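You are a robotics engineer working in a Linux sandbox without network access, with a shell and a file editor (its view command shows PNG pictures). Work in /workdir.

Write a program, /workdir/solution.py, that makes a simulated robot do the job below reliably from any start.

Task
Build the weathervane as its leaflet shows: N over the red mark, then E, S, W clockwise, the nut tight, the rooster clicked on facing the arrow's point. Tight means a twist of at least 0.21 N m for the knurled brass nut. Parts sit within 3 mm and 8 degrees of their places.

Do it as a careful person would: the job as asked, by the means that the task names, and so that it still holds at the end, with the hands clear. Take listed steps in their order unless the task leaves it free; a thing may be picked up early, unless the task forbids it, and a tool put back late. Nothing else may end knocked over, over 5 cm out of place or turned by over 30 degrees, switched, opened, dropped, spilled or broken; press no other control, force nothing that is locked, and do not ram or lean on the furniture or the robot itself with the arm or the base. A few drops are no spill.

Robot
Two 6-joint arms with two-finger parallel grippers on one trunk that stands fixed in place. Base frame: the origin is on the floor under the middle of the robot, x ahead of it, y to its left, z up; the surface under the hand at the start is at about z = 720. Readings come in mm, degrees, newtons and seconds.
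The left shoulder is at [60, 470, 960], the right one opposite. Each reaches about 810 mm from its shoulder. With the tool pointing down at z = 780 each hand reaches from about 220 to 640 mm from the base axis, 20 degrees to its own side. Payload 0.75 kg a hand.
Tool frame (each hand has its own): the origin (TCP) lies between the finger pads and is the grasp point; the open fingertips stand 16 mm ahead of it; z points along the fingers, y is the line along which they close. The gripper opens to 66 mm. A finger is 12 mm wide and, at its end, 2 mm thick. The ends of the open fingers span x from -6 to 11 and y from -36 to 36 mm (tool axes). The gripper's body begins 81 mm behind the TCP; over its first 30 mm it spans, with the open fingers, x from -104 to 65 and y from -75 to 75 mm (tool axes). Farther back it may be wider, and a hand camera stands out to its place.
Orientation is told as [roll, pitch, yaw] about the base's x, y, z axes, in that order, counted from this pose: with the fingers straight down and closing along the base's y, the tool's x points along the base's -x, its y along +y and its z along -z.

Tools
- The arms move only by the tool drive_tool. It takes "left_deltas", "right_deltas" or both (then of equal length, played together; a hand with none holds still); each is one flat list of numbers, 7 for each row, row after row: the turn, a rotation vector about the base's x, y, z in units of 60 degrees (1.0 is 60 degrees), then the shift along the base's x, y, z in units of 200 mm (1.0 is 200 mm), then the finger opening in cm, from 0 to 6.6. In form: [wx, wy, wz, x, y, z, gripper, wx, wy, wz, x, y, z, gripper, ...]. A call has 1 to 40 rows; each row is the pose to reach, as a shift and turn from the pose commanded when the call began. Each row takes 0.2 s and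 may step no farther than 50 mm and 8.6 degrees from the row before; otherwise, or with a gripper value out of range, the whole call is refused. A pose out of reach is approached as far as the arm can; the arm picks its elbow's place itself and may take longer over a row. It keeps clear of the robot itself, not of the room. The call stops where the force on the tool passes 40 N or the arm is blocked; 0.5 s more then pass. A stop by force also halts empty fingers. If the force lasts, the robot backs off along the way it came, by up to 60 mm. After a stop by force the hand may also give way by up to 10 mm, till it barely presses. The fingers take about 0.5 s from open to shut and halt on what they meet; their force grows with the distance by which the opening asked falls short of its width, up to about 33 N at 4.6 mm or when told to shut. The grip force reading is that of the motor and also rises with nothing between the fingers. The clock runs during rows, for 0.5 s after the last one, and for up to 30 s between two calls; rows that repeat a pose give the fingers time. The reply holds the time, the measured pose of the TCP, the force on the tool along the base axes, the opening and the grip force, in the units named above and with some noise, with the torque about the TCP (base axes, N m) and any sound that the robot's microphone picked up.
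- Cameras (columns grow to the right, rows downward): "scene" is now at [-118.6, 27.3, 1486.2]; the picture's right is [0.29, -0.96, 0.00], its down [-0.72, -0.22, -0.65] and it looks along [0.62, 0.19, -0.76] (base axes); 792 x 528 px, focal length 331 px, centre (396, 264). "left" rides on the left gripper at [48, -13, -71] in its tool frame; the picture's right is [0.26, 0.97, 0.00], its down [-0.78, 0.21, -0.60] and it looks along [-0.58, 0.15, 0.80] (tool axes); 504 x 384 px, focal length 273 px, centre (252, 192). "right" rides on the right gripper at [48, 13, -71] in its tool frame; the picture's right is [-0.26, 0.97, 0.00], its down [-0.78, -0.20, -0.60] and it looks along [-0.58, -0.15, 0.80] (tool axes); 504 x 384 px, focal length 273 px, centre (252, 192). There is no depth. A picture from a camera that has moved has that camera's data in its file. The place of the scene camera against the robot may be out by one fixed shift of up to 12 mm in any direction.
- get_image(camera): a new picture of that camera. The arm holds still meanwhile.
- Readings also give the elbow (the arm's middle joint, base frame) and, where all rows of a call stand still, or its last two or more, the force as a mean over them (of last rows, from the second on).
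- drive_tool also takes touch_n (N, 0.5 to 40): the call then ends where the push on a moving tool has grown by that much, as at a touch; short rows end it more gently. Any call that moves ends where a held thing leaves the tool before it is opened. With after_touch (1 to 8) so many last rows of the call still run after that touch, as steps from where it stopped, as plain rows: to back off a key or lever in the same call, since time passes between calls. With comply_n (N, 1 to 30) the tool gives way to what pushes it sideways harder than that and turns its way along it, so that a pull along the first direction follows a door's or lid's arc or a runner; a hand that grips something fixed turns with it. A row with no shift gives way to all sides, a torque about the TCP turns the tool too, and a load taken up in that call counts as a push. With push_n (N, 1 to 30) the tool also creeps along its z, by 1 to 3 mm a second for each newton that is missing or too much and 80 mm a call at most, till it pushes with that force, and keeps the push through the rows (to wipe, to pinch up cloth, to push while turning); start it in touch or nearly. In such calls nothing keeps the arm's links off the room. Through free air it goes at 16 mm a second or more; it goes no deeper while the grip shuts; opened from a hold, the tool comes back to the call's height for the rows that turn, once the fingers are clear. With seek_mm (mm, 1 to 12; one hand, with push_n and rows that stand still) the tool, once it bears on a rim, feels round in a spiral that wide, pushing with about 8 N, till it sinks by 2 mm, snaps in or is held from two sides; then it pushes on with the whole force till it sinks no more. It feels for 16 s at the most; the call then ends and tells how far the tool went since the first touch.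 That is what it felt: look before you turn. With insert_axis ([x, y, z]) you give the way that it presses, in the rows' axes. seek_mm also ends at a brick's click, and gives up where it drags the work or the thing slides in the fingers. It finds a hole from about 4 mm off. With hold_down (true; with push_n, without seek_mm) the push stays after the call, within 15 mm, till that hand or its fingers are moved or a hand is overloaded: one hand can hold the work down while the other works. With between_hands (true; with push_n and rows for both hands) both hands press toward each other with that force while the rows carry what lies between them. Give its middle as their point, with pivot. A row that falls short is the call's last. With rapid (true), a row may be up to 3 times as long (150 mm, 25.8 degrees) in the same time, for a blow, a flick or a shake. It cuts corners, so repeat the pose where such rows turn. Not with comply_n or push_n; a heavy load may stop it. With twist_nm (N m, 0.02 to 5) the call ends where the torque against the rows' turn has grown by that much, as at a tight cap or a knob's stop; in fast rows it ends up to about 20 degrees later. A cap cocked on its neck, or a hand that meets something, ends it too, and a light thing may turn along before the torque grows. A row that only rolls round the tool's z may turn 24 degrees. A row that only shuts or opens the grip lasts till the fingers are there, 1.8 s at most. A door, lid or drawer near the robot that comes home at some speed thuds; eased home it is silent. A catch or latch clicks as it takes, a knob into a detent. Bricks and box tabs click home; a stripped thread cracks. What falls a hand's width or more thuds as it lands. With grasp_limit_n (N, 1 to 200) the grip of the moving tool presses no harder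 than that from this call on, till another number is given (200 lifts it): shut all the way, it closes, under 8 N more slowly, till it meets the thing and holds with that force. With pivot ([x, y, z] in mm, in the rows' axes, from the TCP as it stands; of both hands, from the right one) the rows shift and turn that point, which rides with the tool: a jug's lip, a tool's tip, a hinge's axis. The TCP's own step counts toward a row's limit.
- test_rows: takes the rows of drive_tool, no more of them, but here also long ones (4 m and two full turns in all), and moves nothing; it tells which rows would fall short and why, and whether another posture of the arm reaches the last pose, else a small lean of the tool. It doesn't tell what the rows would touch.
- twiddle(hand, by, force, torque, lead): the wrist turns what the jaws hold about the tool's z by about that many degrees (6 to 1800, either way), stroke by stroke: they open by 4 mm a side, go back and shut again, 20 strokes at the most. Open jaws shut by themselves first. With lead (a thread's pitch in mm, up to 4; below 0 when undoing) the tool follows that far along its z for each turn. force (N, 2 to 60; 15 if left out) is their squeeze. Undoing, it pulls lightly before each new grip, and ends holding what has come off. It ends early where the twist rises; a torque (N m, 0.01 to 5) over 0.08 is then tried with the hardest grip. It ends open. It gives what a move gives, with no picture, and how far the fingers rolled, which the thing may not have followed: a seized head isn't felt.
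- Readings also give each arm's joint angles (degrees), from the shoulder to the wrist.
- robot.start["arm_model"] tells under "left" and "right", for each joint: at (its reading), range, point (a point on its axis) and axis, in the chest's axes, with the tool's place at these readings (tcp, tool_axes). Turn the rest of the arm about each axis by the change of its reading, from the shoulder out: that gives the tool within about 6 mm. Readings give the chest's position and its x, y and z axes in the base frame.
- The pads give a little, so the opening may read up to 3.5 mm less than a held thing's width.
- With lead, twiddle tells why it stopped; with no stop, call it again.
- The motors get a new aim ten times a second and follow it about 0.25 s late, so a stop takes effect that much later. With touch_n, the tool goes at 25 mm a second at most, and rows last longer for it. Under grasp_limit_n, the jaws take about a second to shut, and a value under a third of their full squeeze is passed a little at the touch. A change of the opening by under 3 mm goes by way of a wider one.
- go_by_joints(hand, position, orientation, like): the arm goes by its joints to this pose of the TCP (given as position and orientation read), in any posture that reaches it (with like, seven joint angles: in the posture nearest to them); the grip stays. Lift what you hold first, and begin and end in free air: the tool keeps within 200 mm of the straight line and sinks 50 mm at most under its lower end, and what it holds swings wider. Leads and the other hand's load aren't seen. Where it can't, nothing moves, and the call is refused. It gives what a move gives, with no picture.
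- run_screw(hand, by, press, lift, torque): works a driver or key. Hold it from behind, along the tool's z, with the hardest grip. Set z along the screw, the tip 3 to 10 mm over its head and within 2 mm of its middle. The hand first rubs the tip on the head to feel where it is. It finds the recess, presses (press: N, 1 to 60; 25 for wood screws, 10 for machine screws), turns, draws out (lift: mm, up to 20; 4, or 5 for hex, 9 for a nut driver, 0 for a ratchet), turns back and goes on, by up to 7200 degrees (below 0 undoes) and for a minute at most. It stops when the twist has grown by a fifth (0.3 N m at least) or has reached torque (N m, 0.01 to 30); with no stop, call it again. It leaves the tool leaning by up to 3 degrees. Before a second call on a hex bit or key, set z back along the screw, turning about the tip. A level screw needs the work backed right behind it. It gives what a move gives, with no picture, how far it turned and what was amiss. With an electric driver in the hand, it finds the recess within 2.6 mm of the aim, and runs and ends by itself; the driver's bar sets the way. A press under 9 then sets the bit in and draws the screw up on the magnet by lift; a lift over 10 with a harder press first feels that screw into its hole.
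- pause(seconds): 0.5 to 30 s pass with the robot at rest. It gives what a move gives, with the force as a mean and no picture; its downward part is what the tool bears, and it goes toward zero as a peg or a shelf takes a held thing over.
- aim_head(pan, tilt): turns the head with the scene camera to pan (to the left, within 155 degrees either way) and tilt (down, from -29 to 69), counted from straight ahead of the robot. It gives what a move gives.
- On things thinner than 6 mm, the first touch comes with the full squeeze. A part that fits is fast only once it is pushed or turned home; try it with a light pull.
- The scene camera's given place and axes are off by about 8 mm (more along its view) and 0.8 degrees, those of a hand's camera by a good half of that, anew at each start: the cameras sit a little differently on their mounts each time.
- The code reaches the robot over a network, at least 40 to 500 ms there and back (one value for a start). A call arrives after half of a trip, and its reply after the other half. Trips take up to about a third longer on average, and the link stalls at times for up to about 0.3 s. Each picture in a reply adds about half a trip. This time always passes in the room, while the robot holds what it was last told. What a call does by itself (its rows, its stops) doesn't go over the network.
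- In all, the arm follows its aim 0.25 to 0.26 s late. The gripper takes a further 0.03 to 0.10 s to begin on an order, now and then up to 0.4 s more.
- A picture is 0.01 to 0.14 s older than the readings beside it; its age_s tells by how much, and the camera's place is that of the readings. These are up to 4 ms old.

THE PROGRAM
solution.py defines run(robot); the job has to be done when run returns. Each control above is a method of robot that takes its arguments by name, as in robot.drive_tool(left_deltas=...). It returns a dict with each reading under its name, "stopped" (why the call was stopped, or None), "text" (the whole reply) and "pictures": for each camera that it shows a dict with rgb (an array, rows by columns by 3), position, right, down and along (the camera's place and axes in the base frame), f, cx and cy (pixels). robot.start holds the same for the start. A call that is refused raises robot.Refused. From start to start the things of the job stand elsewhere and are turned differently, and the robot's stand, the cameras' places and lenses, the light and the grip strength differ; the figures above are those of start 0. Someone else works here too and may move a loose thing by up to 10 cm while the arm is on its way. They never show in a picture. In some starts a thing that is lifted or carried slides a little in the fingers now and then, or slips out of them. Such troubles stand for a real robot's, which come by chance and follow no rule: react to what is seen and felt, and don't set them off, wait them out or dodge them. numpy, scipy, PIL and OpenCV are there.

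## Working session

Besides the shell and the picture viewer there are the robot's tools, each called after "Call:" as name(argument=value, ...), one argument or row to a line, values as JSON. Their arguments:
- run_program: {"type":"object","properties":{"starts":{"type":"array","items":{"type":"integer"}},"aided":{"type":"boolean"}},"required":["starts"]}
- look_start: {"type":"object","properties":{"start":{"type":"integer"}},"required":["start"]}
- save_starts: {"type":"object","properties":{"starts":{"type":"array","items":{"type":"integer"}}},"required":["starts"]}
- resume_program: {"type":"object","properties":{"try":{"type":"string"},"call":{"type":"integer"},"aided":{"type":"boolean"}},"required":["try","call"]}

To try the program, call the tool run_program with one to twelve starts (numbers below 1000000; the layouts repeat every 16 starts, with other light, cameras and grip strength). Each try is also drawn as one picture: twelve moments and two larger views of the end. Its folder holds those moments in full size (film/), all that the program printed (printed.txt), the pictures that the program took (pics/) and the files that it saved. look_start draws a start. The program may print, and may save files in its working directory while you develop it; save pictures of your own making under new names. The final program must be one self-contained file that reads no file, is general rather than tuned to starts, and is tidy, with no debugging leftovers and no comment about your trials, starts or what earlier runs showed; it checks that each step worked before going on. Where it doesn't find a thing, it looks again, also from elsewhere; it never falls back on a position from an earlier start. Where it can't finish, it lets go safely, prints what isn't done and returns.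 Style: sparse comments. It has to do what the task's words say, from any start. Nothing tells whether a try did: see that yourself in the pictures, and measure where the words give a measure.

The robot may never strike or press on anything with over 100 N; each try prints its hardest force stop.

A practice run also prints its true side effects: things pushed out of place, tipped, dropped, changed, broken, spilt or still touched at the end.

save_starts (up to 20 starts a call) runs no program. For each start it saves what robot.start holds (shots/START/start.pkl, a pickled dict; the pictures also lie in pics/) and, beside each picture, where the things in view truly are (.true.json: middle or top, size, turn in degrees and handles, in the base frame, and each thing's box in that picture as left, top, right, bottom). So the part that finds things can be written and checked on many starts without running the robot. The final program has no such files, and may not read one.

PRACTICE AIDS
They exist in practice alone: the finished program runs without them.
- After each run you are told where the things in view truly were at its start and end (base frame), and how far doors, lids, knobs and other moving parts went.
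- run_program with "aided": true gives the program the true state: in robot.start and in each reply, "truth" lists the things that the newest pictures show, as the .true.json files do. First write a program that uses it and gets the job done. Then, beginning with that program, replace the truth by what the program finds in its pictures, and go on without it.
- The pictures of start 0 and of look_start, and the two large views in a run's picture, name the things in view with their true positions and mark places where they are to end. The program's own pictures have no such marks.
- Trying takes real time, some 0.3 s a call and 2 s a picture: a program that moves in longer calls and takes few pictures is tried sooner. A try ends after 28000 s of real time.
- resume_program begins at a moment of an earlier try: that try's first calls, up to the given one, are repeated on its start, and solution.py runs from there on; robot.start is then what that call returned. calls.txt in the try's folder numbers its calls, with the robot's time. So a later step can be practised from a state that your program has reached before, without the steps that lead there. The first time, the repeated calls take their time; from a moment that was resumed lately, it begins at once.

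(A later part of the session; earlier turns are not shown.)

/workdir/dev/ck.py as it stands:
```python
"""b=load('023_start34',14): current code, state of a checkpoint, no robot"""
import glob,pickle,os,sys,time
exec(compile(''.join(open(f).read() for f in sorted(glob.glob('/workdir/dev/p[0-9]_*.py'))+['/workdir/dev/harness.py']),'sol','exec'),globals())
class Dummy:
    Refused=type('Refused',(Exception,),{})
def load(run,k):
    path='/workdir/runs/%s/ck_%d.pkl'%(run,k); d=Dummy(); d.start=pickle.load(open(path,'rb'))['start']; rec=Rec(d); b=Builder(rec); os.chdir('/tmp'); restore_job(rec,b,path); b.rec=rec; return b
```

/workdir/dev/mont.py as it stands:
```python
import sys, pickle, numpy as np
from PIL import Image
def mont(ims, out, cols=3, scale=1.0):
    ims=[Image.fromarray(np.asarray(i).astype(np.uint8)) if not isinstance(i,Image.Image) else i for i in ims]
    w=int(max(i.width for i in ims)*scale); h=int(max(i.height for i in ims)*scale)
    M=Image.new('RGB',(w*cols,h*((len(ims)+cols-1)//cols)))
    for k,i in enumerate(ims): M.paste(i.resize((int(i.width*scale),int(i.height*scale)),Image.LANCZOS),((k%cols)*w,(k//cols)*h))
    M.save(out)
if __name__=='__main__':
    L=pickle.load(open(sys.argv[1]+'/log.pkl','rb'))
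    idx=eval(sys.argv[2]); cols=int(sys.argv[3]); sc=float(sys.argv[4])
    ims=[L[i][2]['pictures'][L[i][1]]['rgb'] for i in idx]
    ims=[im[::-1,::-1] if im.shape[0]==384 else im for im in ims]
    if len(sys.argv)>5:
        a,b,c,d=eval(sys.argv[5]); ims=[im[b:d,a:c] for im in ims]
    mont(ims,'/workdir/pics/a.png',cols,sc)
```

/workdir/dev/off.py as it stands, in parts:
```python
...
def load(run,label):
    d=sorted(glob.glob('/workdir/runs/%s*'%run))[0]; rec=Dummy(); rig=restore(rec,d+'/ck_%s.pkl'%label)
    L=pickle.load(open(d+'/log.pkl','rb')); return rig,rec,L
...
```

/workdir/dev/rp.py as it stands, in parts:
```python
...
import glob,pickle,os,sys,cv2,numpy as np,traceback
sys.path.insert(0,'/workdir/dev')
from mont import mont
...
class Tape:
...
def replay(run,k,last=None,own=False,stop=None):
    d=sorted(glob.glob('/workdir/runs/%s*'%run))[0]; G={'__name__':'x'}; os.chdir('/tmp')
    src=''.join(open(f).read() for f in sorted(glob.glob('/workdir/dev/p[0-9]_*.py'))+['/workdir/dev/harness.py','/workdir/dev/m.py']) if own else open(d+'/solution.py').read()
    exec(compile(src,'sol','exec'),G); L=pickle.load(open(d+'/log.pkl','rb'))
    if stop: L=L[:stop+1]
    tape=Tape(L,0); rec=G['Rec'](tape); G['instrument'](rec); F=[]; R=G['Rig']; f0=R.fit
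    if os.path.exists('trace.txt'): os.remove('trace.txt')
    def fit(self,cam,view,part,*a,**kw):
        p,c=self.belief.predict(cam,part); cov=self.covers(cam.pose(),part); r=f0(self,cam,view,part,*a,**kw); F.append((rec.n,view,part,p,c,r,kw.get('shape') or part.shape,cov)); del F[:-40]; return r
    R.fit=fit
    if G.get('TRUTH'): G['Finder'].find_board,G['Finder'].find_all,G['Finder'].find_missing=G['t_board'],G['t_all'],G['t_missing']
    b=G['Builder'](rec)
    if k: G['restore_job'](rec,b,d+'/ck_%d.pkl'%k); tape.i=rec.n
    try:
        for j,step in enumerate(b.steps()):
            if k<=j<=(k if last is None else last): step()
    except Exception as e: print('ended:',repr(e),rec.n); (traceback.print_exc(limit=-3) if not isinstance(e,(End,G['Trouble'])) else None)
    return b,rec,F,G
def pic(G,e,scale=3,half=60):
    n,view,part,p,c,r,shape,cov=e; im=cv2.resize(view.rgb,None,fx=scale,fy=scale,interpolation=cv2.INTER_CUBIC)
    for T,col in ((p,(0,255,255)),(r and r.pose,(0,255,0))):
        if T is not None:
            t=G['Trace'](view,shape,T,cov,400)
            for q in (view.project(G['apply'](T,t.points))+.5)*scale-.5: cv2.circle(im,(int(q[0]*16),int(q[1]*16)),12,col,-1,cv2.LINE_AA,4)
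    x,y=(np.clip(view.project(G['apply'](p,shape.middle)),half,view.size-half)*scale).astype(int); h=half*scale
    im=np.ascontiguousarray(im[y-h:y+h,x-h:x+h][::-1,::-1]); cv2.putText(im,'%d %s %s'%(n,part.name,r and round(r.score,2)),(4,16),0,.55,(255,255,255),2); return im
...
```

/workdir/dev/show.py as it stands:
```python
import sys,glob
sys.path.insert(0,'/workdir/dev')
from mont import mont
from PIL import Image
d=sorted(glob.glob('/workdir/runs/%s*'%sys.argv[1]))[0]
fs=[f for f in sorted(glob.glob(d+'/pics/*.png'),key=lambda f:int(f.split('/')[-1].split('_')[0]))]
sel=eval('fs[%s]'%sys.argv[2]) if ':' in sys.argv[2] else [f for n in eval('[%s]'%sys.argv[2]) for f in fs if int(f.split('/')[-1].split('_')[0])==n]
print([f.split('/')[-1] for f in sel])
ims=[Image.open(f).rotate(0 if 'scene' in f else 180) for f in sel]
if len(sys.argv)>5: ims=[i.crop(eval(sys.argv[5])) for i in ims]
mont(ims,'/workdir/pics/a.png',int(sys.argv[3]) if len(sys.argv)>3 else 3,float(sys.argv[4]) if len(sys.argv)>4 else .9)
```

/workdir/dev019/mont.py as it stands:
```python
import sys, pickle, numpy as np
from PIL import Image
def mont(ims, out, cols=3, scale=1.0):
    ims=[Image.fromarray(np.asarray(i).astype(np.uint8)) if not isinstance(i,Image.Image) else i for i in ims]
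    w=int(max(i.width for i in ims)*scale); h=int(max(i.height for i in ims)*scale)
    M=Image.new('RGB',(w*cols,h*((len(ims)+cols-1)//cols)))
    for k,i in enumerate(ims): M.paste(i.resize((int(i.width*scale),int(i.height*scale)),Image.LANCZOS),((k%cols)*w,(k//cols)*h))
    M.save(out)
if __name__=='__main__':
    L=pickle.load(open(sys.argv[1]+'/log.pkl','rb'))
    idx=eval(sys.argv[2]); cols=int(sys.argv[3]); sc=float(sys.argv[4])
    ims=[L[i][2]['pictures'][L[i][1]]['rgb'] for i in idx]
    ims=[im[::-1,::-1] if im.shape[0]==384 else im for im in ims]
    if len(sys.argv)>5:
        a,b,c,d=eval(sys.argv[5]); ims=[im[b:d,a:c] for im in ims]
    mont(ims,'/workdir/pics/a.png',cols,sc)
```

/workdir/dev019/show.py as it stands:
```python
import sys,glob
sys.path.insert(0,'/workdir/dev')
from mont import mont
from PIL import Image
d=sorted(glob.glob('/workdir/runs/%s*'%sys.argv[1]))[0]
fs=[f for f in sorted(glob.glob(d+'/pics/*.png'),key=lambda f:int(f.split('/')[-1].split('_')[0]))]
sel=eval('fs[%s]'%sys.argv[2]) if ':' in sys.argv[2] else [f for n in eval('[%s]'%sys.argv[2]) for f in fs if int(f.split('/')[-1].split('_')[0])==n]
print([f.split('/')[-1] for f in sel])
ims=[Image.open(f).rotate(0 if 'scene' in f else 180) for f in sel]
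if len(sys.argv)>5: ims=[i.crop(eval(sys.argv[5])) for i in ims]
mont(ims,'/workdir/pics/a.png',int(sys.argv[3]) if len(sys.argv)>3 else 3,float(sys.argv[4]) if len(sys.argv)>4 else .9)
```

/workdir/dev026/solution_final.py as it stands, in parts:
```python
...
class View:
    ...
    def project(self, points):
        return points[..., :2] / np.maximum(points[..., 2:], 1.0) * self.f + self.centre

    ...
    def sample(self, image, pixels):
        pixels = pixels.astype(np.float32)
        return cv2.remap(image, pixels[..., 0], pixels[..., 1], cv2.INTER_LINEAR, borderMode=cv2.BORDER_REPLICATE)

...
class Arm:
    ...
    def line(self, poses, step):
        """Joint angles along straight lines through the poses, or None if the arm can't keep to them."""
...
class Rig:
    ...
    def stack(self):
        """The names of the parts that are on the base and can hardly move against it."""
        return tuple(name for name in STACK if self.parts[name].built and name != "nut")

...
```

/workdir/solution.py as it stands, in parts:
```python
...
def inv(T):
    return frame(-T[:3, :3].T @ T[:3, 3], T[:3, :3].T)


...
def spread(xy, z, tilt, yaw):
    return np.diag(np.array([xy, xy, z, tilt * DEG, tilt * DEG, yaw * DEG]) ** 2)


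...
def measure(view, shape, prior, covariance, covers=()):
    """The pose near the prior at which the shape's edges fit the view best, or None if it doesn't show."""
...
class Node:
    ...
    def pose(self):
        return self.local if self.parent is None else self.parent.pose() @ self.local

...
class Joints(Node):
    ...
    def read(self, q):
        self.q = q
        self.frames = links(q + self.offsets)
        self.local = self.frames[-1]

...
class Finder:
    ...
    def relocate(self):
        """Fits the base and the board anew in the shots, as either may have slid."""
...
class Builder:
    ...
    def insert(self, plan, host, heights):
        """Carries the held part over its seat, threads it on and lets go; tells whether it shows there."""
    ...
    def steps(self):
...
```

```bash
cd /workdir; sed -n 159,171p runs/027_start106/trace.txt | cut -c1-220; ls runs/027_start106/pics | awk -F_ '$1>=380 && $1<=396' | tr '\n' ' '; python3 dev/show.py 027_start106 "389,391,393,395" 2 1.3
```

```text
[387 1148s 2243r]  found E R.E:61 R.E:- R.E:- L.E:70 L.E:- L.E:70 L.E:- R.E:56 L.E:- L.E:53 R.E:59 R.E:65 R.E:58 R.E:62 err [-0. -1.  0.] yaw -0 lean 0/0
[387 1148s 2243r]  seek S  S true [504.0, -118.0, 754.0] yaw -45.0 tilt 0 z [729.0, 779.0]
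[387 1148s 2253r]   cands S  21 [(38, 155, -67, 6, 14), (37, 197, -147, -5, 8), (36, 205, -70, 10, 13)]
[387 1148s 2263r]   cands S tumbled 21 [(30, 199, -26, 9, 78), (30, 205, -28, 4, 70), (30, 132, -28, 4, 62)]
[387 1148s 2276r]   cands S propped 21 [(42, 143, -66, 7, 13), (40, 200, -65, 3, 20), (38, 136, -79, 57, 162)]
[391 1192s 2313r]   cands S  23 [(43, 256, -72, -2, 8), (42, 135, -67, 7, 11), (39, 200, -70, 9, 12)]
[391 1192s 2321r]   cands S tumbled 23 [(34, 125, -30, 7, 62), (34, 201, -28, 1, 67), (32, 131, -28, 5, 63)]
[391 1192s 2340r]   cands S propped 23 [(40, 159, -67, 4, 10), (39, 246, -78, 47, 164), (39, 245, -79, 54, 164)]
[395 1231s 2375r]   cands S  25 [(49, 254, -73, -2, 9), (44, 240, -71, 9, 32), (44, 218, -72, 11, 9)]
[395 1231s 2390r]   cands S tumbled 25 [(35, 197, -34, -3, 51), (34, 125, -30, 7, 62), (34, 199, -28, 4, 68)]
[395 1231s 2398r]   cands S propped 25 [(46, 244, -79, 55, 163), (44, 230, -70, 7, 15), (44, 216, -72, 9, 22)]
[395 1231s 2399r]  found S L.S:- L.S:- L.S:- R.S:29 L.S:16 L.S:23 R.S:- R.S:77 R.S:33 R.S:34 R.S:61 R.S:- R.S:85 R.S:84 err [ 58. -19. -16.] yaw 178 lean 11/0
[395 1231s 2399r]  stocked 
380_scene.json 380_scene.png 382_left.json 382_left.png 384_left.json 384_left.png 386_left.json 386_left.png 388_left.json 388_left.png 390_left.json 390_left.png 393_right.json 393_right.png 395_right.json 395_right.png ['393_right.png', '395_right.png']
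```

View /workdir/pics/a.png

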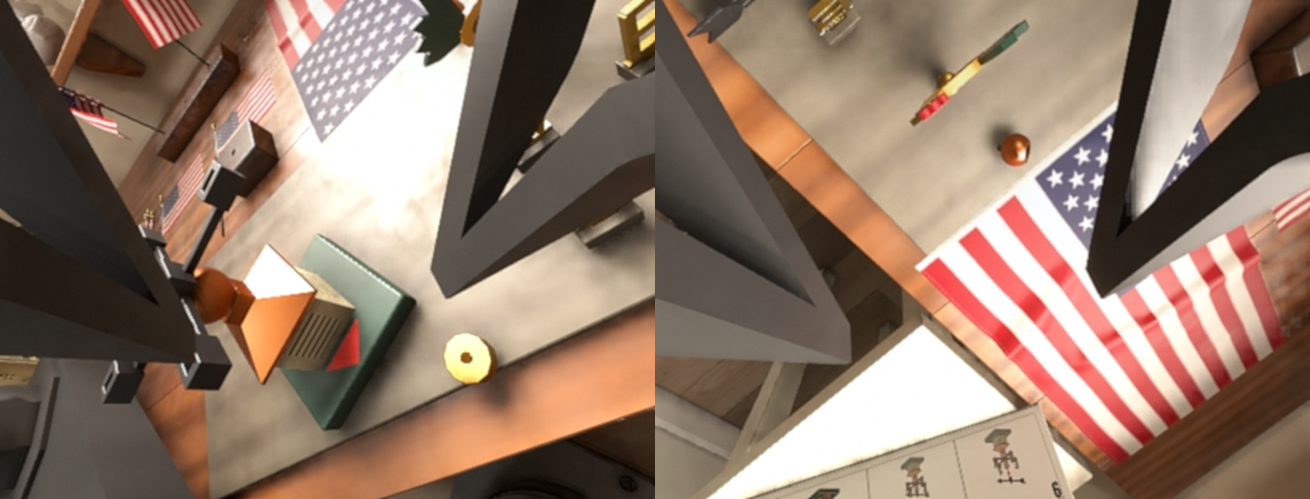

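```bash
cd /workdir; cat > dev/y1.py <<'E'
import sys; sys.path.insert(0,'/workdir/dev')
from rp import *
class Stop(BaseException): pass
def stock(run,k,nth=1,own=True):
    """state right after relocate() in the nth take_stock of step k"""
    d=sorted(glob.glob('/workdir/runs/%s*'%run))[0]; G={'__name__':'x'}; os.chdir('/tmp')
    src=open(d+'/solution.py').read()
    exec(compile(src,'sol','exec'),G); L=pickle.load(open(d+'/log.pkl','rb'))
    tape=Tape(L,0); rec=G['Rec'](tape); G['instrument'](rec)
    if os.path.exists('trace.txt'): os.remove('trace.txt')
    b=G['Builder'](rec); rec.rig=tape.rig=b.rig
    G['restore_job'](rec,b,d+'/ck_%d.pkl'%k); tape.i=rec.n
    f=G['Finder'].relocate; c=[0]
    def rel(s):
        c[0]+=len(s.shots)>4
        if c[0]==nth and len(s.shots)>4: raise Stop
        f(s)
    G['Finder'].relocate=rel
    try:
        for j,step in enumerate(b.steps()):
            if j>=min(k,2): step()
    except Stop: pass
    G['Finder'].relocate=f
    return b,rec,G
if __name__=='__main__':
    b,rec,G=stock('027_start106',6); globals().update(G); f=b.finder
    print(rec.n,len(f.shots)); f.relocate()
    F=[]
    for name in 'NESW':
        part=b.parts[name]; row=[]
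        for shot in f.shots:
            covers=[c for c in shot.covers if c[0] is not part.shape]; P=inv(shot.camera)@part.pose()
            a=measure(shot.view,part.shape,P,spread(.8,.8,1,1.5),covers); w=measure(shot.view,part.shape,P,spread(3,1.5,1.5,2),covers)
            row.append('-' if not a else '%d/%d/%.0f(%d)'%(100*a.score,a.trace.length,np.linalg.norm(P[:3,3]),100*w.score if w else 0))
            if a and name in 'NS': F.append((f.shots.index(shot),shot.view,part,P,None,w,part.shape,covers))
        print(name,row)
    mont([pic(G,e,4,32) for e in F],'/workdir/pics/a.png',6,1)
E
time python3 dev/y1.py; cat dev/mont.py
```

```text
Setback: the small ball slipped out of the left hand
361 10
N ['41/57/478(57)', '-', '36/42/479(72)', '40/71/448(50)', '53/196/396(55)', '-', '-', '40/177/317(59)', '-', '23/68/414(48)']
E ['-', '-', '33/75/541(40)', '-', '21/155/408(52)', '-', '51/194/307(67)', '42/195/323(61)', '-', '-']
S ['-', '-', '-', '-', '30/170/438(46)', '-', '-', '39/208/308(47)', '-', '-']
W ['37/47/464(44)', '-', '35/214/486(52)', '48/293/405(52)', '42/232/362(44)', '-', '-', '60/231/332(60)', '-', '-']
import sys, pickle, numpy as np
from PIL import Image
def mont(ims, out, cols=3, scale=1.0):
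    ims=[Image.fromarray(np.asarray(i).astype(np.uint8)) if not isinstance(i,Image.Image) else i for i in ims]
    w=int(max(i.width for i in ims)*scale); h=int(max(i.height for i in ims)*scale)
    M=Image.new('RGB',(w*cols,h*((len(ims)+cols-1)//cols)))
    for k,i in enumerate(ims): M.paste(i.resize((int(i.width*scale),int(i.height*scale)),Image.LANCZOS),((k%cols)*w,(k//cols)*h))
    M.save(out)
if __name__=='__main__':
    L=pickle.load(open(sys.argv[1]+'/log.pkl','rb'))
    idx=eval(sys.argv[2]); cols=int(sys.argv[3]); sc=float(sys.argv[4])
    ims=[L[i][2]['pictures'][L[i][1]]['rgb'] for i in idx]
    ims=[im[::-1,::-1] if im.shape[0]==384 else im for im in ims]
    if len(sys.argv)>5:
        a,b,c,d=eval(sys.argv[5]); ims=[im[b:d,a:c] for im in ims]
    mont(ims,'/workdir/pics/a.png',cols,sc)
real	0m8.427s
user	0m9.761s
sys	0m0.414s
```

View /workdir/pics/a.png

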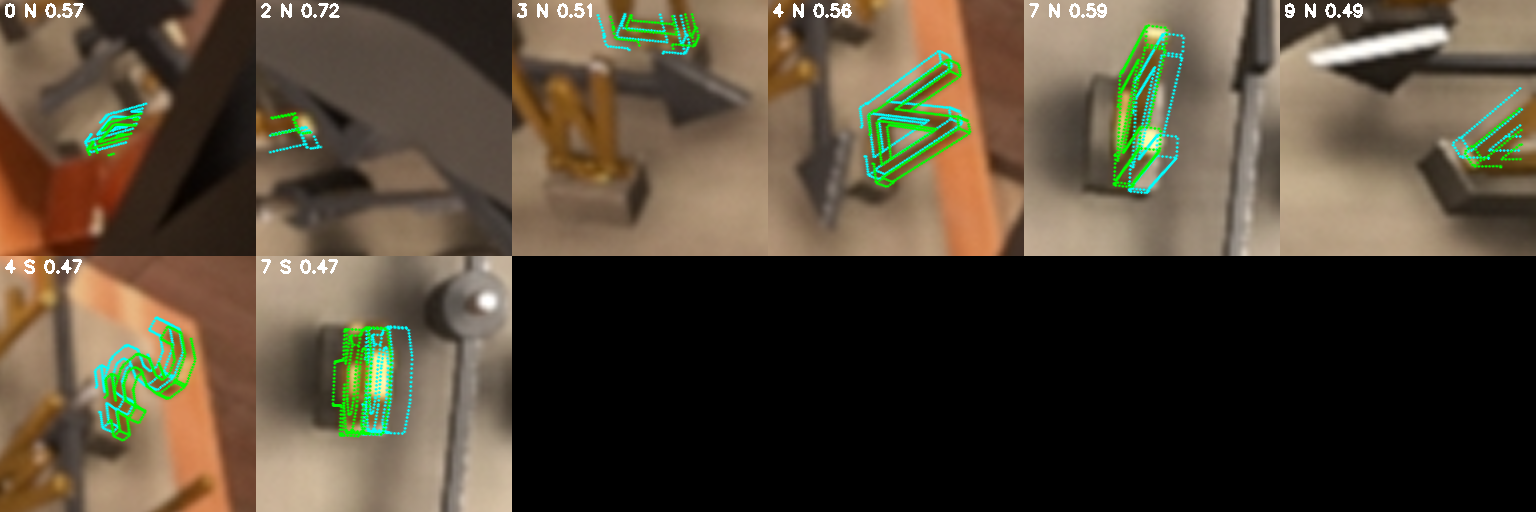

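```bash
cd /workdir; grep -h " reloc 10\| reloc 9\| reloc 8" runs/02[4-7]*/trace.txt | sed 's/.*err/err/' | sort | uniq -c | sort -rn | awk '{print}' | cut -c1-60 | head -50; echo; grep -h " reloc [12] " runs/02[4-7]*/trace.txt | sed 's/.*err/err/' | cut -c1-40 | tr '\n' ';'; echo; for r in runs/027*; do echo $r $(grep -c "seek" $r/trace.txt) $(grep "seek" $r/trace.txt | awk '{print $5}' | uniq | tr '\n' ' '); done
```

```text
      9 err [ 1. -1.  0.] yaw -0 lean 0/0
      6 err [ 1. -1.  0.] yaw 0 lean 0/0
      5 err [1. 0. 0.] yaw 1 lean 0/0
      5 err [ 2. -0.  0.] yaw -0 lean 0/0
      5 err [ 1. -0.  0.] yaw 1 lean 0/0
      5 err [ 0. -1.  0.] yaw -0 lean 0/0
      4 err [0. 0. 0.] yaw 0 lean 0/0
      4 err [ 1. -1. -0.] yaw -0 lean 0/0
      4 err [ 0. -1.  0.] yaw 0 lean 0/0
      4 err [ 0. -0. -1.] yaw -0 lean 0/0
      3 err [1. 1. 0.] yaw -0 lean 0/0
      3 err [1. 0. 0.] yaw -0 lean 0/0
      3 err [-0. -0.  0.] yaw 0 lean 0/0
      3 err [ 1. -0.  0.] yaw 0 lean 0/0
      3 err [ 0. -1. -0.] yaw 0 lean 0/0
      3 err [ 0. -0. -2.] yaw -0 lean 0/0
      2 err [2. 0. 0.] yaw 0 lean 0/0
      2 err [1. 1. 0.] yaw 1 lean 0/0
      2 err [1. 1. 0.] yaw 0 lean 0/0
      2 err [1. 0. 0.] yaw 0 lean 0/0
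      2 err [0. 1. 0.] yaw 1 lean 0/0
      2 err [0. 1. 0.] yaw 0 lean 0/0
      2 err [0. 0. 0.] yaw -0 lean 0/0
      2 err [ 1. -1. -1.] yaw -0 lean 0/0
      2 err [ 1. -1. -0.] yaw 0 lean 0/0
      2 err [ 1. -1.  1.] yaw -0 lean 0/0
      2 err [ 1. -0.  0.] yaw -0 lean 0/0
      2 err [ 0. -0.  0.] yaw -0 lean 0/0
      2 err [ 0.  1. -0.] yaw 0 lean 0/0
      1 err [3. 1. 0.] yaw 1 lean 0/0
      1 err [2. 1. 0.] yaw 0 lean 0/0
      1 err [2. 0. 1.] yaw 1 lean 0/0
      1 err [2. 0. 1.] yaw 0 lean 0/0
      1 err [1. 2. 0.] yaw 0 lean 0/0
      1 err [1. 2. 0.] yaw -0 lean 0/0
      1 err [1. 1. 1.] yaw 1 lean 0/0
      1 err [0. 0. 1.] yaw 0 lean 0/0
      1 err [0. 0. 0.] yaw 1 lean 0/0
      1 err [-0. -1.  0.] yaw 0 lean 0/0
      1 err [-0.  1.  1.] yaw 0 lean 0/0
      1 err [-0.  1.  0.] yaw -0 lean 0/0
      1 err [ 2. -1.  0.] yaw -0 lean 0/0
      1 err [ 2. -0.  0.] yaw 0 lean 0/0
      1 err [ 1. -2.  0.] yaw -0 lean 0/0
      1 err [ 1. -1.  0.] yaw -1 lean 0/0
      1 err [ 1. -0. -2.] yaw -0 lean 0/0
      1 err [ 1. -0. -1.] yaw -0 lean 0/0
      1 err [ 1. -0.  1.] yaw -1 lean 0/0
      1 err [ 1. -0.  1.] yaw -0 lean 0/0
      1 err [ 1.  0. -0.] yaw 0 lean 0/0

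err [ 1. -0.  1.] yaw 1 lean 0/0;err [ 1. -1.  0.] yaw 1 lean 0/0;err [ 2. -1.  1.] yaw 0 lean 0/0;err [ 2. -1.  1.] yaw 0 lean 0/0;err [61. -6.  1.] yaw -0 lean 0/0;err [ 0. -1.  1.] yaw 0 lean 0/0;err [ 2. -2.  1.] yaw -0 lean 0/0;err [ 2. -1.  0.] yaw 0 lean 0/0;err [ 1. -1.  1.] yaw -0 lean 0/0;err [ 1. -1.  0.] yaw -0 lean 0/0;err [ 1. -2.  1.] yaw 0 lean 0/0;err [-1. -0.  0.] yaw -0 lean 0/0;err [-0. -2.  0.] yaw 0 lean 0/0;err [ 2. -2.  0.] yaw -0 lean 0/0;err [ 1. -1.  0.] yaw -0 lean 0/0;err [ 0. -1.  1.] yaw 0 lean 0/0;err [ 1. -0.  0.] yaw 0 lean 0/0;err [ 1. -1.  1.] yaw -0 lean 0/0;err [ 1. -1.  1.] yaw 0 lean 0/0;err [-1. -0.  0.] yaw -0 lean 0/0;err [ 1. -2.  1.] yaw -0 lean 0/0;err [ 2. -1.  0.] yaw -0 lean 0/0;err [ 0. -1.  0.] yaw -0 lean 0/0;
runs/027_start100 2 large nut
runs/027_start101 5 cupola (4,) roof
runs/027_start102 9 nut
runs/027_start103 10 cupola (4,)
runs/027_start104 11 arrow nut (4,) large cross rooster small (4,)
runs/027_start105 15 rooster cupola rooster arrow large W cross small nut
runs/027_start106 20 large (4,) cross small N E S small N E S nut S (4,)
runs/027_start107 12 cupola small cupola small roof (4,) W (4,)
runs/027_start108 4 arrow large N
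runs/027_start109 9 roof nut N (4,) N
runs/027_start110 6 cross large
runs/027_start111 7 arrow cupola (4,) arrow large arrow large
```

```bash
cd /workdir; cat dev/p1_geom.py | sed -n 1,139p
```

```text
# ---------------------------------------------------------------- shapes

def ring(radius, z, n=24):
    a = (np.arange(n) + 0.5) * 2 * np.pi / n
    return np.c_[radius * np.cos(a), radius * np.sin(a), np.full(n, float(z))]


def rect(wx, wy, z, x=0.0, y=0.0):
    return np.array([[x + i * wx / 2, y + j * wy / 2, z] for i, j in ((1, 1), (-1, 1), (-1, -1), (1, -1))])


def box(wx, wy, z0, z1, x=0.0, y=0.0):
    return np.array([rect(wx, wy, z0, x, y), rect(wx, wy, z1, x, y)])


def lathe(*profile, n=24):
    return np.array([ring(r, z, n) for r, z in profile])


def plate(outline, thickness):
    return np.array([[(x, y, z) for x, z in outline] for y in (-thickness / 2, thickness / 2)], float)


def stroke(a, b, width, thickness):
    a, b = np.array(a, float), np.array(b, float)
    side = unit(b - a)[::-1] * (-width / 2, width / 2)
    return plate([a - side, b - side, b + side, a + side], thickness)


def oval(x, z, wx, wz, n=20):
    return ring(0.5, 0, n)[:, :2] * (wx, wz) + (x, z)


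def facets(rings):
    """Face planes and edges of the convex solid that is spanned by a stack of rings."""
    k, n = rings.shape[:2]
    after = np.roll(rings, -1, 1)
    side = np.cross(after[1:] - rings[:-1], rings[1:] - after[:-1]).reshape(-1, 3)
    caps = np.cross(rings[[0, -1]], after[[0, -1]]).sum(1)
    normals = unit(np.r_[caps[:1], side, caps[1:]])
    middles = np.r_[[rings[0].mean(0)], (rings[:-1] + after[1:]).reshape(-1, 3) / 2, [rings[-1].mean(0)]]
    normals *= np.sign(((middles - rings.mean((0, 1))) * normals).sum(1))[:, None]
    face = np.r_[np.zeros(n, int), 1 + np.arange(len(side)), np.full(n, len(side) + 1)].reshape(k + 1, n)
    starts = np.r_[rings.reshape(-1, 3), rings[:-1].reshape(-1, 3)]
    ends = np.r_[after.reshape(-1, 3), rings[1:].reshape(-1, 3)]
    one = np.r_[face[:-1].ravel(), face[1:-1].ravel()]
    two = np.r_[face[1:].ravel(), np.roll(face[1:-1], 1, 1).ravel()]
    return np.c_[normals, (normals * middles).sum(1)], np.stack([starts, ends, normals[one], normals[two]], 1)


def skin(solids, step):
    """Points all over the surfaces of boxes and wedges."""
    points = []
    for (a, b, c, d), (e, f, g, h) in np.asarray(solids, float):
        for p, q, r, s in ((a, b, c, d), (e, f, g, h), (a, b, f, e), (b, c, g, f), (c, d, h, g), (d, a, e, h)):
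            u, v = (np.linspace(0, 1, int(np.linalg.norm(sides, axis=1).max() / step) + 2)[:, None]
                    for sides in ([q - p, r - s], [s - p, r - q]))
            points.append(((p + u * (q - p)) * (1 - v[:, None]) + (s + u * (r - s)) * v[:, None]).reshape(-1, 3))
    return np.unique(np.concatenate(points).round(2), axis=0)


class Shape:
    """Convex solids plus outlines drawn on them, with points sampled along all edges."""

    def __init__(self, solids, marks=(), step=1.5):
        self.solids = [np.asarray(s, float) for s in solids]
        parts = [facets(s) for s in self.solids]
        self.planes = [p for p, _ in parts]
        self.middles = np.array([s.mean((0, 1)) for s in self.solids])
        self.radii = np.array([np.linalg.norm(s - m, axis=2).max() for s, m in zip(self.solids, self.middles)])
        self.corners = np.concatenate([s.reshape(-1, 3) for s in self.solids])
        self.low, self.high = self.corners.min(0), self.corners.max(0)
        self.middle, self.radius = (self.low + self.high) / 2, np.linalg.norm(self.high - self.low) / 2
        groups = [e for _, e in parts]
        for line, normal in marks:
            normals = np.tile(normal, (len(line), 1))
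            groups.append(np.stack([line, np.roll(line, -1, 0), normals, normals], 1))
        self.edges = np.concatenate(groups)
        a, b, n1, n2 = self.edges.transpose(1, 0, 2)
        length = np.linalg.norm(b - a, axis=1)
        count = np.maximum(1, np.round(length / step)).astype(int)
        edge = np.repeat(np.arange(len(a)), count)
        part = np.concatenate([(np.arange(c) + 0.5) / c for c in count])
        points, n1, n2 = a[edge] + part[:, None] * (b - a)[edge], n1[edge], n2[edge]
        bend = (n1 * n2).sum(1)[:, None]
        drawn = np.repeat(np.arange(len(groups)), [len(g) for g in groups])[edge] >= len(parts)
        under1 = self.contains(points + 0.3 * unit(n1 * bend - n2) + 0.1 * n1)
        under2 = self.contains(points + 0.3 * unit(n2 * bend - n1) + 0.1 * n2)
        meets = self.contains(points + 0.15 * (n1 + n2))
        keep = (drawn | ~(under1 | under2) | (meets & ~(under1 & under2))) & (length[edge] > 0.2)
        self.edge, self.part = edge[keep], part[keep]
        self.points, self.n1, self.n2 = points[keep], n1[keep], n2[keep]
        self.along = ((b - a) / count[:, None])[self.edge]
        self.sharp = (drawn | (bend[:, 0] < 0.8))[keep]

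    def contains(self, points, margin=0.0):
        inside = np.zeros(len(points), bool)
        for planes, middle, radius in zip(self.planes, self.middles, self.radii):
            near = np.flatnonzero(((points - middle) ** 2).sum(1) < (radius + margin) ** 2)
            inside[near] |= (points[near] @ planes[:, :3].T - planes[:, 3] < margin).all(1)
        return inside

    def gap(self, points, limit):
        """How far the points stay outside the shape, up to the limit."""
        points = points[((points > self.low - limit) & (points < self.high + limit)).all(1)]
        if len(points):
            near = ((points[:, None] - self.middles) ** 2).sum(2) < (self.radii + limit) ** 2
            for k in np.flatnonzero(near.any(0)):
                limit = min(limit, (points[near[:, k]] @ self.planes[k][:, :3].T - self.planes[k][:, 3]).max(1).min())
        return limit

    def hides(self, eye, points, margin):
        """Which of the points lie behind a solid (grown by margin) as seen from the eye."""
        ray = points - eye
        far = np.linalg.norm(ray, axis=1)
        ray = ray / far[:, None]
        offset = self.middles - eye
        ahead = ray @ offset.T
        near = (offset ** 2).sum(1) - ahead ** 2 < (self.radii + max(margin, 0)) ** 2
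        hidden = np.zeros(len(points), bool)
        for k in np.flatnonzero(near.any(0)):
            i = np.flatnonzero(near[:, k] & ~hidden)
            planes = self.planes[k]
            rate = ray[i] @ planes[:, :3].T
            t = (planes[:, 3] + margin - planes[:, :3] @ eye) / np.where(np.abs(rate) < 1e-9, 1e-9, rate)
            enter = np.where(rate <= -1e-9, t, 0).max(1, initial=0)
            leave = np.where(rate > -1e-9, t, np.inf).min(1)
            hidden[i] = enter < np.minimum(leave, far[i] - max(margin, 0))
        return hidden

    def outline(self, eye):
        """Indices of the edge points that show from the eye, and which of them are contour."""
        view = eye - self.points
        front1, front2 = (view * self.n1).sum(1) > 0, (view * self.n2).sum(1) > 0
        i = np.flatnonzero((front1 != front2) | (front1 & self.sharp))
        i = i[~self.hides(eye, self.points[i], -0.12)]
        return i, (front1 != front2)[i]
```

```bash
cd /workdir; grep -B6 -A12 "err \[61" runs/02[4-7]*/trace.txt | cut -c1-250
```

```text
runs/024_start35/trace.txt-[96 284s 1134r] MOVED E true [334.0, -137.0, 754.0] yaw -88.0 tilt 0 z [729.0, 779.0] from [393.0, -143.0, 754.0]
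runs/024_start35/trace.txt-[96 284s 1134r] MOVED S true [272.0, -140.0, 754.0] yaw -88.0 tilt 0 z [729.0, 779.0] from [330.0, -146.0, 754.0]
runs/024_start35/trace.txt-[96 284s 1134r] MOVED W true [331.0, -67.0, 754.0] yaw -88.0 tilt 0 z [729.0, 779.0] from [390.0, -74.0, 754.0]
runs/024_start35/trace.txt-[96 284s 1134r] MOVED nut true [405.0, -171.0, 736.0] yaw 167.0 tilt 0 z [729.0, 743.0] from [463.0, -178.0, 736.0]
runs/024_start35/trace.txt-[96 284s 1134r] MOVED rooster true [407.0, -93.0, 777.0] yaw -87.0 tilt 0 z [729.0, 825.0] from [466.0, -101.0, 777.0]
runs/024_start35/trace.txt-[96 284s 1134r] MOVED board true [361.0, 64.0, 730.0] yaw -88.0 tilt 0 z [720.0, 741.0] from [422.0, 57.0, 731.0]
runs/024_start35/trace.txt:[106 304s 1161r]  board 2 err [61. -6.  1.] yaw -0 lean 0/0 (349.0 76.1 728.1 y-86.2 l0.2) base true [342.0, 78.0, 831.0] yaw -86.0 tilt 0 z [729.0, 934.0]
runs/024_start35/trace.txt:[106 304s 1161r]  reloc 2 L.van:77 R.van:78 L.bas:78 R.bas:79 L.boa:28 R.boa:32 err [61. -6.  1.] yaw -0 lean 0/0
runs/024_start35/trace.txt-[106 304s 1161r] shoved  (349.0 76.1 728.1 y-86.2 l0.2) goal (348.6 73.8 728.3 y-87.9 l0.2) base true [342.0, 78.0, 831.0] yaw -86.0 tilt 0 z [729.0, 934.0]
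runs/024_start35/trace.txt-[106 304s 1161r] == step 2 cpu 169
runs/024_start35/trace.txt-[109 315s 1176r] RAISE the cupola isn't where it was L.cup:23 L.roo:14
runs/024_start35/trace.txt-[109 315s 1176r] TROUBLE None L.cup:23 L.roo:14 [None, None]
runs/024_start35/trace.txt-[111 320s 1187r]  base (349.0 76.1 728.1 y-86.2 l0.2) (349.0 76.1 728.1 y-86.2 l0.2) base true [342.0, 78.0, 831.0] yaw -86.0 tilt 0 z [729.0, 934.0]
runs/024_start35/trace.txt-[132 370s 1258r]  board 10 err [ 0. -0.  1.] yaw 0 lean 0/0 (348.8 76.8 728.3 y-86.3 l0.1) base true [342.0, 78.0, 831.0] yaw -86.0 tilt 0 z [729.0, 934.0]
runs/024_start35/trace.txt-[132 370s 1259r]  reloc 10 R.bas:- R.bas:- R.bas:- R.bas:- L.boa:32 L.boa:26 L.boa:30 L.boa:92 L.boa:69 R.boa:59 R.boa:92 R.boa:72 R.boa:90 R.boa:74 err [ 0. -0.  1.] yaw 0 lean 0/0
runs/024_start35/trace.txt-[132 370s 1267r]  seek cupola lar:64/350 cro:75/3372 sma:70/817 nut:55/383 N:49/406 E:56/603 S:38/231 W:57/1036 arr:73/1832 roo:64/2147 cupola true [455.0, 192.0, 755.0] yaw 0.0 tilt 0 z [729.0, 781.0]
runs/024_start35/trace.txt-[132 370s 1281r]   cands cupola  10 [(79, -124, 100, 10, 1), (78, -124, 99, 10, 0), (41, -208, 76, 9, 8)]
runs/024_start35/trace.txt-[132 370s 1283r]  found cupola L.cup:- L.cup:76 L.cup:- L.cup:91 L.cup:88 R.cup:81 R.cup:- R.cup:- R.cup:- R.cup:85 err [ 0. -0.  1.] yaw 1 lean 0/0
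runs/024_start35/trace.txt-[132 370s 1283r]  seek roof  roof true [435.0, 284.0, 746.0] yaw -88.0 tilt 0 z [729.0, 763.0]
runs/024_start35/trace.txt-[132 370s 1292r]   cands roof  10 [(76, -216, 83, 10, 0), (75, -217, 83, 9, 0), (74, -217, 83, 6, 2)]
```

```bash
cd /workdir; for r in 101 103; do echo == $r; grep -E "DROP|RAISE|seek|found|cands (cup|roof)|took|carry" runs/027_start$r/trace.txt | sed -n '14,48p' | sed -E 's/([LR]\.[a-zA-Z]+:[-0-9]+ ){4,}/.. /' | cut -c1-210; done
```

```text
== 101
[72 205s 610r] took base L45 w8 x0(3.6) open 7.6 L.bas:68 L.cup:- err [-0.4  0.2  0.1]
[89 243s 658r] took cupola L45 w56 x0(1.8) open 55.4 L.cup:89 L.roo:- L.lar:77 err [0.3 0.4 0. ]
[91 245s 662r] DROP cupola row 1 of 19 at [507.6 131.9 884.8]
[92 250s 667r] RAISE the cupola slipped out of the left hand 
[117 305s 733r]  seek cupola roo:63/1766 lar:65/438 cro:68/3019 sma:64/386 nut:59/336 N:49/466 E:47/326 S:54/601 W:50/597 arr:66/1899 roo:59/1530 cupola true [501.0, 138.0, 755.0] yaw -91.0 tilt 0 z [729.0, 781
[122 325s 754r]   cands cupola  12 [(74, -123, 86, 10, 1), (74, -123, 86, 9, 0), (50, -133, 84, 15, 12)]
[122 325s 754r]  found cupola .. err [ 0. -1.  0.] yaw 0 lean 0/0
[127 336s 768r] took cupola L45 w56 x12(4.0) open 55.1 L.cup:71 L.roo:- L.lar:- err [-0.7  1.9  0.6]
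[149 385s 844r]   pressed (4,) {'seek_mm': 3} moved [ -1.1   0.6 -85. ]
[163 419s 885r] took roof L35 w22 x0(0.2) open 21.3 L.roo:72 L.lar:86 err [-1.7  0.2 -0.7]
[165 421s 889r] DROP roof row 14 of 20 at [ 381.7   89.4 1042. ]
[166 427s 895r] RAISE the roof slipped out of the left hand 
[194 514s 986r]  seek roof lar:69/694 cro:70/4264 sma:69/587 nut:58/426 N:57/883 E:49/557 S:51/672 W:52/1062 arr:66/2156 roo:62/2234 roof true [503.0, 114.0, 748.0] yaw 25.0 tilt 129 z [710.0, 787.0]
[199 528s 1001r]   cands roof  12 [(33, -26, -63, 21, 14), (32, -45, -78, 30, 8), (25, -134, -175, 4, 15)]
[199 528s 1004r]   cands roof tumbled 12 [(71, -104, 100, 38, 128), (33, -137, -177, 35, 171), (30, -120, 93, 41, 128)]
[199 528s 1005r]  found roof .. err [ 0.  0. -0.] yaw -0 lean 129/129
[199 528s 1021r] carry roof L110 w58 x-12(4.6) spare 8 to (525.0 152.3 759.5 y-155.5 l128.6)
[208 561s 1047r] RAISE the fingers didn't get the roof L.roo:67 L.lar:82
[234 644s 1156r]  seek roof roo:9/1948 lar:70/730 cro:70/4302 sma:69/582 nut:59/426 N:58/851 E:49/557 S:51/630 W:51/1062 arr:66/2182 roo:61/2240 roof true [535.0, 130.0, 748.0] yaw -17.0 tilt 122 z [706.0, 790.
[234 644s 1159r]   cands roof  10 [(50, 31, 188, 2, 5), (48, 31, 180, 2, 5), (47, 31, 180, 0, 3)]
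[234 644s 1163r]   cands roof tumbled 10 [(66, -112, 134, 36, 121), (56, 28, 179, 11, 174), (45, 21, 177, 27, 175)]
[242 672s 1195r]  found roof .. err [ 1. -1. -1.] yaw 15 lean 122/122
[242 672s 1224r] carry roof L101 w55 x-4(4.6) spare 8 to (503.5 152.9 763.9 y-137.4 l121.7)
[254 708s 1257r] RAISE the fingers didn't get the roof L.roo:70 L.lar:-
[280 791s 1355r]  seek roof roo:21/1672 lar:70/730 cro:70/4288 sma:70/596 nut:59/424 N:56/889 E:48/559 S:51/650 W:52/1068 arr:66/2191 roo:62/2219 roof true [544.0, 129.0, 746.0] yaw 0.0 tilt 116 z [706.0, 786.0
[280 791s 1357r]   cands roof  10 [(50, 31, 187, -2, 4), (49, 31, 186, -2, 5), (47, 30, 180, 3, 6)]
[280 791s 1360r]   cands roof tumbled 10 [(66, -113, 145, 33, 116), (50, 35, 177, 23, 172), (43, 15, 179, 30, 126)]
[288 816s 1390r]  found roof .. err [ 1. -0. -1.] yaw -0 lean 116/116
[288 816s 1433r] carry roof L98 w51 x-2(3.6) spare 8 to (505.4 128.4 763.0 y-135.7 l115.6)
[297 853s 1468r] RAISE the fingers didn't get the roof L.roo:66 L.lar:86
[323 938s 1600r] carry roof L96 w51 x1(5.0) spare 8 to (510.0 139.1 762.9 y-90.7 l115.6)
[332 979s 1637r] RAISE the fingers didn't get the roof L.roo:78 L.lar:-
[358 1066s 1929r] carry roof L86 w31 x-1(4.8) spare 8 to (495.3 148.9 763.0 y-177.2 l115.7)
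[367 1111s 1958r] RAISE the fingers didn't get the roof L.roo:71 L.lar:-
== 103
[84 218s 563r] DROP cupola row 23 of 40 at [435.4 224.8 876.9]
[85 227s 572r] RAISE the cupola slipped out of the left hand 
[110 279s 638r]  seek cupola roo:69/1599 lar:74/549 cro:57/2947 sma:51/306 nut:56/222 N:58/540 E:49/336 S:61/599 W:53/610 arr:69/1831 roo:65/1813 cupola true [389.0, 206.0, 769.0] yaw -111.0 tilt 112 z [729.0, 
[115 298s 660r]   cands cupola  12 [(69, -189, -35, 25, 19), (66, -188, -35, 19, 22), (47, -196, -28, 22, 9)]
[115 298s 661r]  found cupola .. err [1. 0. 2.] yaw 22 lean 20/112
[122 312s 678r] took cupola L50 w56 x-0(1.3) open 54.8 L.cup:72 L.cro:- err [0.2 0.3 0.8]
[151 366s 782r]   pressed (4,) {'seek_mm': 3} moved [ 1.  -0.1  0.2]
[168 399s 855r]   pressed (4,) {'seek_mm': 3} moved [-0.9  3.3 -0.8]
[188 416s 888r] RAISE the cupola has shifted too far in the fingers 
[231 514s 1001r] took cupola L50 w56 x-0(1.3) open 55.1 L.cup:70 L.lar:88 err [ 0.4 -1.2 -1. ]
[250 556s 1076r]   pressed (4,) {'seek_mm': 3} moved [-2.   2.3 -0.6]
[264 585s 1145r]   pressed (4,) {'seek_mm': 3} moved [-0.2 -2.8 -0.4]
[278 616s 1208r]   pressed (4,) {'seek_mm': 3} moved [-0.3  1.3 -0.6]
[279 617s 1211r] RAISE the cupola doesn't go on 
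[320 711s 1319r] took cupola L45 w56 x-0(3.3) open 55.1 L.cup:70 L.lar:- err [-0.3  0.5  0.2]
[342 757s 1403r]   pressed (4,) {'seek_mm': 3} moved [-1.2  2.   0.3]
[364 777s 1439r] RAISE the cupola has shifted too far in the fingers 
[399 865s 1552r] took cupola R45 w56 x0(5.3) open 55.2 R.cup:73 R.lar:- err [0.  0.2 0.6]
[416 900s 1613r]   pressed (4,) {'seek_mm': 3} moved [-5.8  7.3  0.3]
[423 904s 1624r] RAISE the cupola has shifted too far in the fingers 
[464 1003s 1738r] took cupola R45 w56 x0(5.2) open 55.3 R.cup:70 R.lar:- err [-0.5 -0.3  0.4]
[480 1035s 1950r]   pressed (4,) {'seek_mm': 3} moved [-6.6  6.8 -0.7]
[494 1075s 2009r]   pressed (4,) {'seek_mm': 3} moved [ 0.4 -0.1 -1.1]
[509 1095s 2038r] RAISE the cupola has shifted too far in the fingers 
```

```bash
cd /workdir; cat dev/x8.py | head -40; cat > dev/y2.py <<'E'
import sys; sys.path.insert(0,'/workdir/dev')
from rp import *
ims=[]
for run in ['026_start53','026_start54','026_start56','026_start58']:
    b,rec,F,G=replay(run,2)
    for e in [e for e in F if e[2].name=='cupola' and e[5] and e[5].score>.6][:3:2]:
        n,view,part,p,c,r,shape,cov=e; eye=G['inv'](r.pose)[:3,3]
        k=max(range(4),key=lambda k:(G['rz'](90*k)[:3,0]@eye)); T=r.pose@G['rz'](90*k)
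        u,v=np.meshgrid(np.linspace(-30,30,360),np.linspace(55,-5,360)); P=np.stack([0*u+27.9,u,v],-1)
        im=view.sample(view.rgb,view.project(G['apply'](T,P))).copy()
        for z in range(0,55,10): cv2.line(im,(0,(55-z)*6),(12,(55-z)*6),(0,255,0),1); cv2.line(im,(z*6+30,350),(z*6+30,360),(0,255,0),1)
        ims.append(im); print(run,n,round(r.score,2),eye.round(),im[:,150:210].mean((1,2))[::-6].round().astype(int)[5:58].tolist())
mont(ims,'/workdir/pics/a.png',4,1)
E
time python3 dev/y2.py 2>&1 | cut -c1-330
```

```text
from ck import *
def chain(rig,name,sc):
    out=[]; freed=False
    for k in range(6):
        t=time.time(); plan,site=mounting(rig,name,sc),sc['base']
        if plan and (k or plan.cost<12 or name in LETTERS): return out+['mount '+ds(plan)],True
        s=staging(rig,name,sc,site); who=name; how='s'
        if not s and plan: continue
        if not s: s=staging(rig,name,sc,site,True); how='f'
        if not s and not freed: s=freeing(rig,name,sc); how='FREE'; freed=bool(s)
        if not s:
            who=obstacle(rig,name,sc); s=who and staging(rig,who,sc,site); how='o'
        if not s: return out,False
        out.append('%s:%s->l%.0f %s %.0fs'%(how,who[:5],lean(s.goal),ds(s),time.time()-t)); sc={**sc,who:s.goal}
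    return out,False
if __name__=='__main__':
  for f in sorted(glob.glob('/tmp/case_*.pkl')):
    run,k,name,T=pickle.load(open(f,'rb'))
    if name=='roof' or '1_3.' in f: continue
    b=load(run,k); sc={**b.rig.scene(),name:T}; t=time.time(); s=freeing(b.rig,name,sc)
    print(f[10:-4],name,ds(s),s and ps(s.goal),'%.0fs'%(time.time()-t),s and chain(b.rig,name,{**sc,name:s.goal}),flush=True)
Traceback (most recent call last):
  File "/workdir/dev/y2.py", line 5, in <module>
    b,rec,F,G=replay(run,2)
              ~~~~~~^^^^^^^
  File "/workdir/dev/rp.py", line 24, in replay
    exec(compile(src,'sol','exec'),G); L=pickle.load(open(d+'/log.pkl','rb'))
                                                     ~~~~^^^^^^^^^^^^^^^^^^^
FileNotFoundError: [Errno 2] No such file or directory: '/workdir/runs/026_start53/log.pkl'
real	0m0.402s
user	0m0.540s
sys	0m0.054s
```

```bash
cd /workdir; sed -i "s/\['026_start53','026_start54','026_start56','026_start58'\]/['027_start100','027_start102','027_start104','027_start108']/; s/b,rec,F,G=replay(run,2)/b,rec,F,G=replay(run,2,stop=None)/" dev/y2.py; sed -i 's/tape=Tape(L,0); rec=G/tape=Tape(L,0); rec=G/; s/    b=G\[.Builder.\](rec)$/    b=G["Builder"](rec); tape.rig=rec.rig=b.rig/' dev/rp.py; time python3 dev/y2.py 2>&1 | cut -c1-330
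```

```text
027_start100 69 0.95 [ 65. -14. 162.] [63, 76, 86, 90, 89, 85, 78, 75, 84, 99, 106, 93, 68, 62, 84, 111, 120, 104, 74, 64, 87, 118, 131, 117, 82, 64, 92, 130, 143, 129, 88, 64, 97, 145, 161, 147, 97, 65, 96, 150, 165, 155, 116, 112, 142, 145, 143, 142, 142, 141, 139, 152, 195]
027_start100 79 0.94 [ 37. -15. 130.] [100, 95, 91, 87, 84, 81, 80, 79, 78, 78, 78, 78, 78, 78, 78, 80, 82, 83, 83, 82, 81, 80, 81, 82, 81, 79, 75, 73, 75, 80, 81, 79, 73, 67, 68, 74, 79, 81, 78, 75, 74, 76, 78, 79, 79, 77, 75, 72, 71, 77, 97, 132, 174]
Setback: the nut is nowhere to be seen
Setback: the nut is nowhere to be seen
Setback: the nut is nowhere to be seen
Setback: the nut is nowhere to be seen
Setback: the nut is nowhere to be seen
Setback: the nut is nowhere to be seen
ended: Trouble('the nut is nowhere to be seen') 571
027_start104 157 0.86 [-13. 137.  78.] [32, 41, 46, 50, 53, 55, 58, 61, 50, 27, 77, 79, 81, 67, 29, 31, 93, 93, 96, 84, 34, 30, 109, 108, 110, 103, 38, 35, 123, 121, 123, 94, 42, 35, 131, 126, 126, 105, 43, 36, 135, 129, 129, 108, 65, 123, 122, 123, 124, 124, 124, 122, 190]
027_start104 166 0.85 [-14. 101.  50.] [91, 111, 111, 111, 110, 109, 109, 108, 34, 109, 114, 111, 108, 34, 36, 56, 95, 92, 90, 52, 31, 27, 88, 87, 87, 76, 30, 24, 84, 83, 83, 60, 29, 25, 81, 79, 78, 70, 28, 26, 79, 80, 81, 82, 31, 76, 77, 80, 82, 86, 90, 94, 174]
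027_start108 91 0.89 [-139.  -16.   74.] [21, 26, 29, 30, 32, 34, 37, 44, 12, 56, 54, 56, 61, 17, 20, 64, 64, 66, 72, 21, 25, 70, 74, 75, 79, 26, 28, 64, 82, 84, 89, 28, 32, 55, 92, 94, 96, 32, 35, 48, 97, 98, 99, 46, 82, 88, 89, 89, 90, 91, 93, 95, 225]
027_start108 99 0.9 [-106.  -18.   48.] [140, 100, 98, 98, 98, 99, 99, 100, 30, 107, 106, 106, 107, 30, 38, 77, 105, 104, 103, 43, 35, 41, 93, 88, 84, 55, 28, 22, 78, 78, 78, 41, 27, 21, 77, 77, 77, 56, 26, 22, 75, 74, 73, 66, 31, 64, 64, 64, 63, 63, 62, 63, 189]
real	4m0.918s
user	6m38.615s
sys	0m1.009s
```

```bash
cd /workdir; cmp solution.py dev026/solution_final.py && echo "solution.py = validated 026 build"; ps aux | grep "dev/" | head -3; ls -la pics/a.png
```

```text
solution.py = validated 026 build
agent     1545  0.0  0.0   5828  3252 ?        Ss   12:02   0:00 bash /dev/fd/3
agent    19801  0.0  0.0   5828  3004 ?        S    16:10   0:00 bash /dev/fd/3
agent    19802  0.0  0.0   5568  2708 ?        S    16:10   0:00 bash /dev/fd/3
-rw-r--r-- 1 agent agent 718232 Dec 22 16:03 pics/a.png
```

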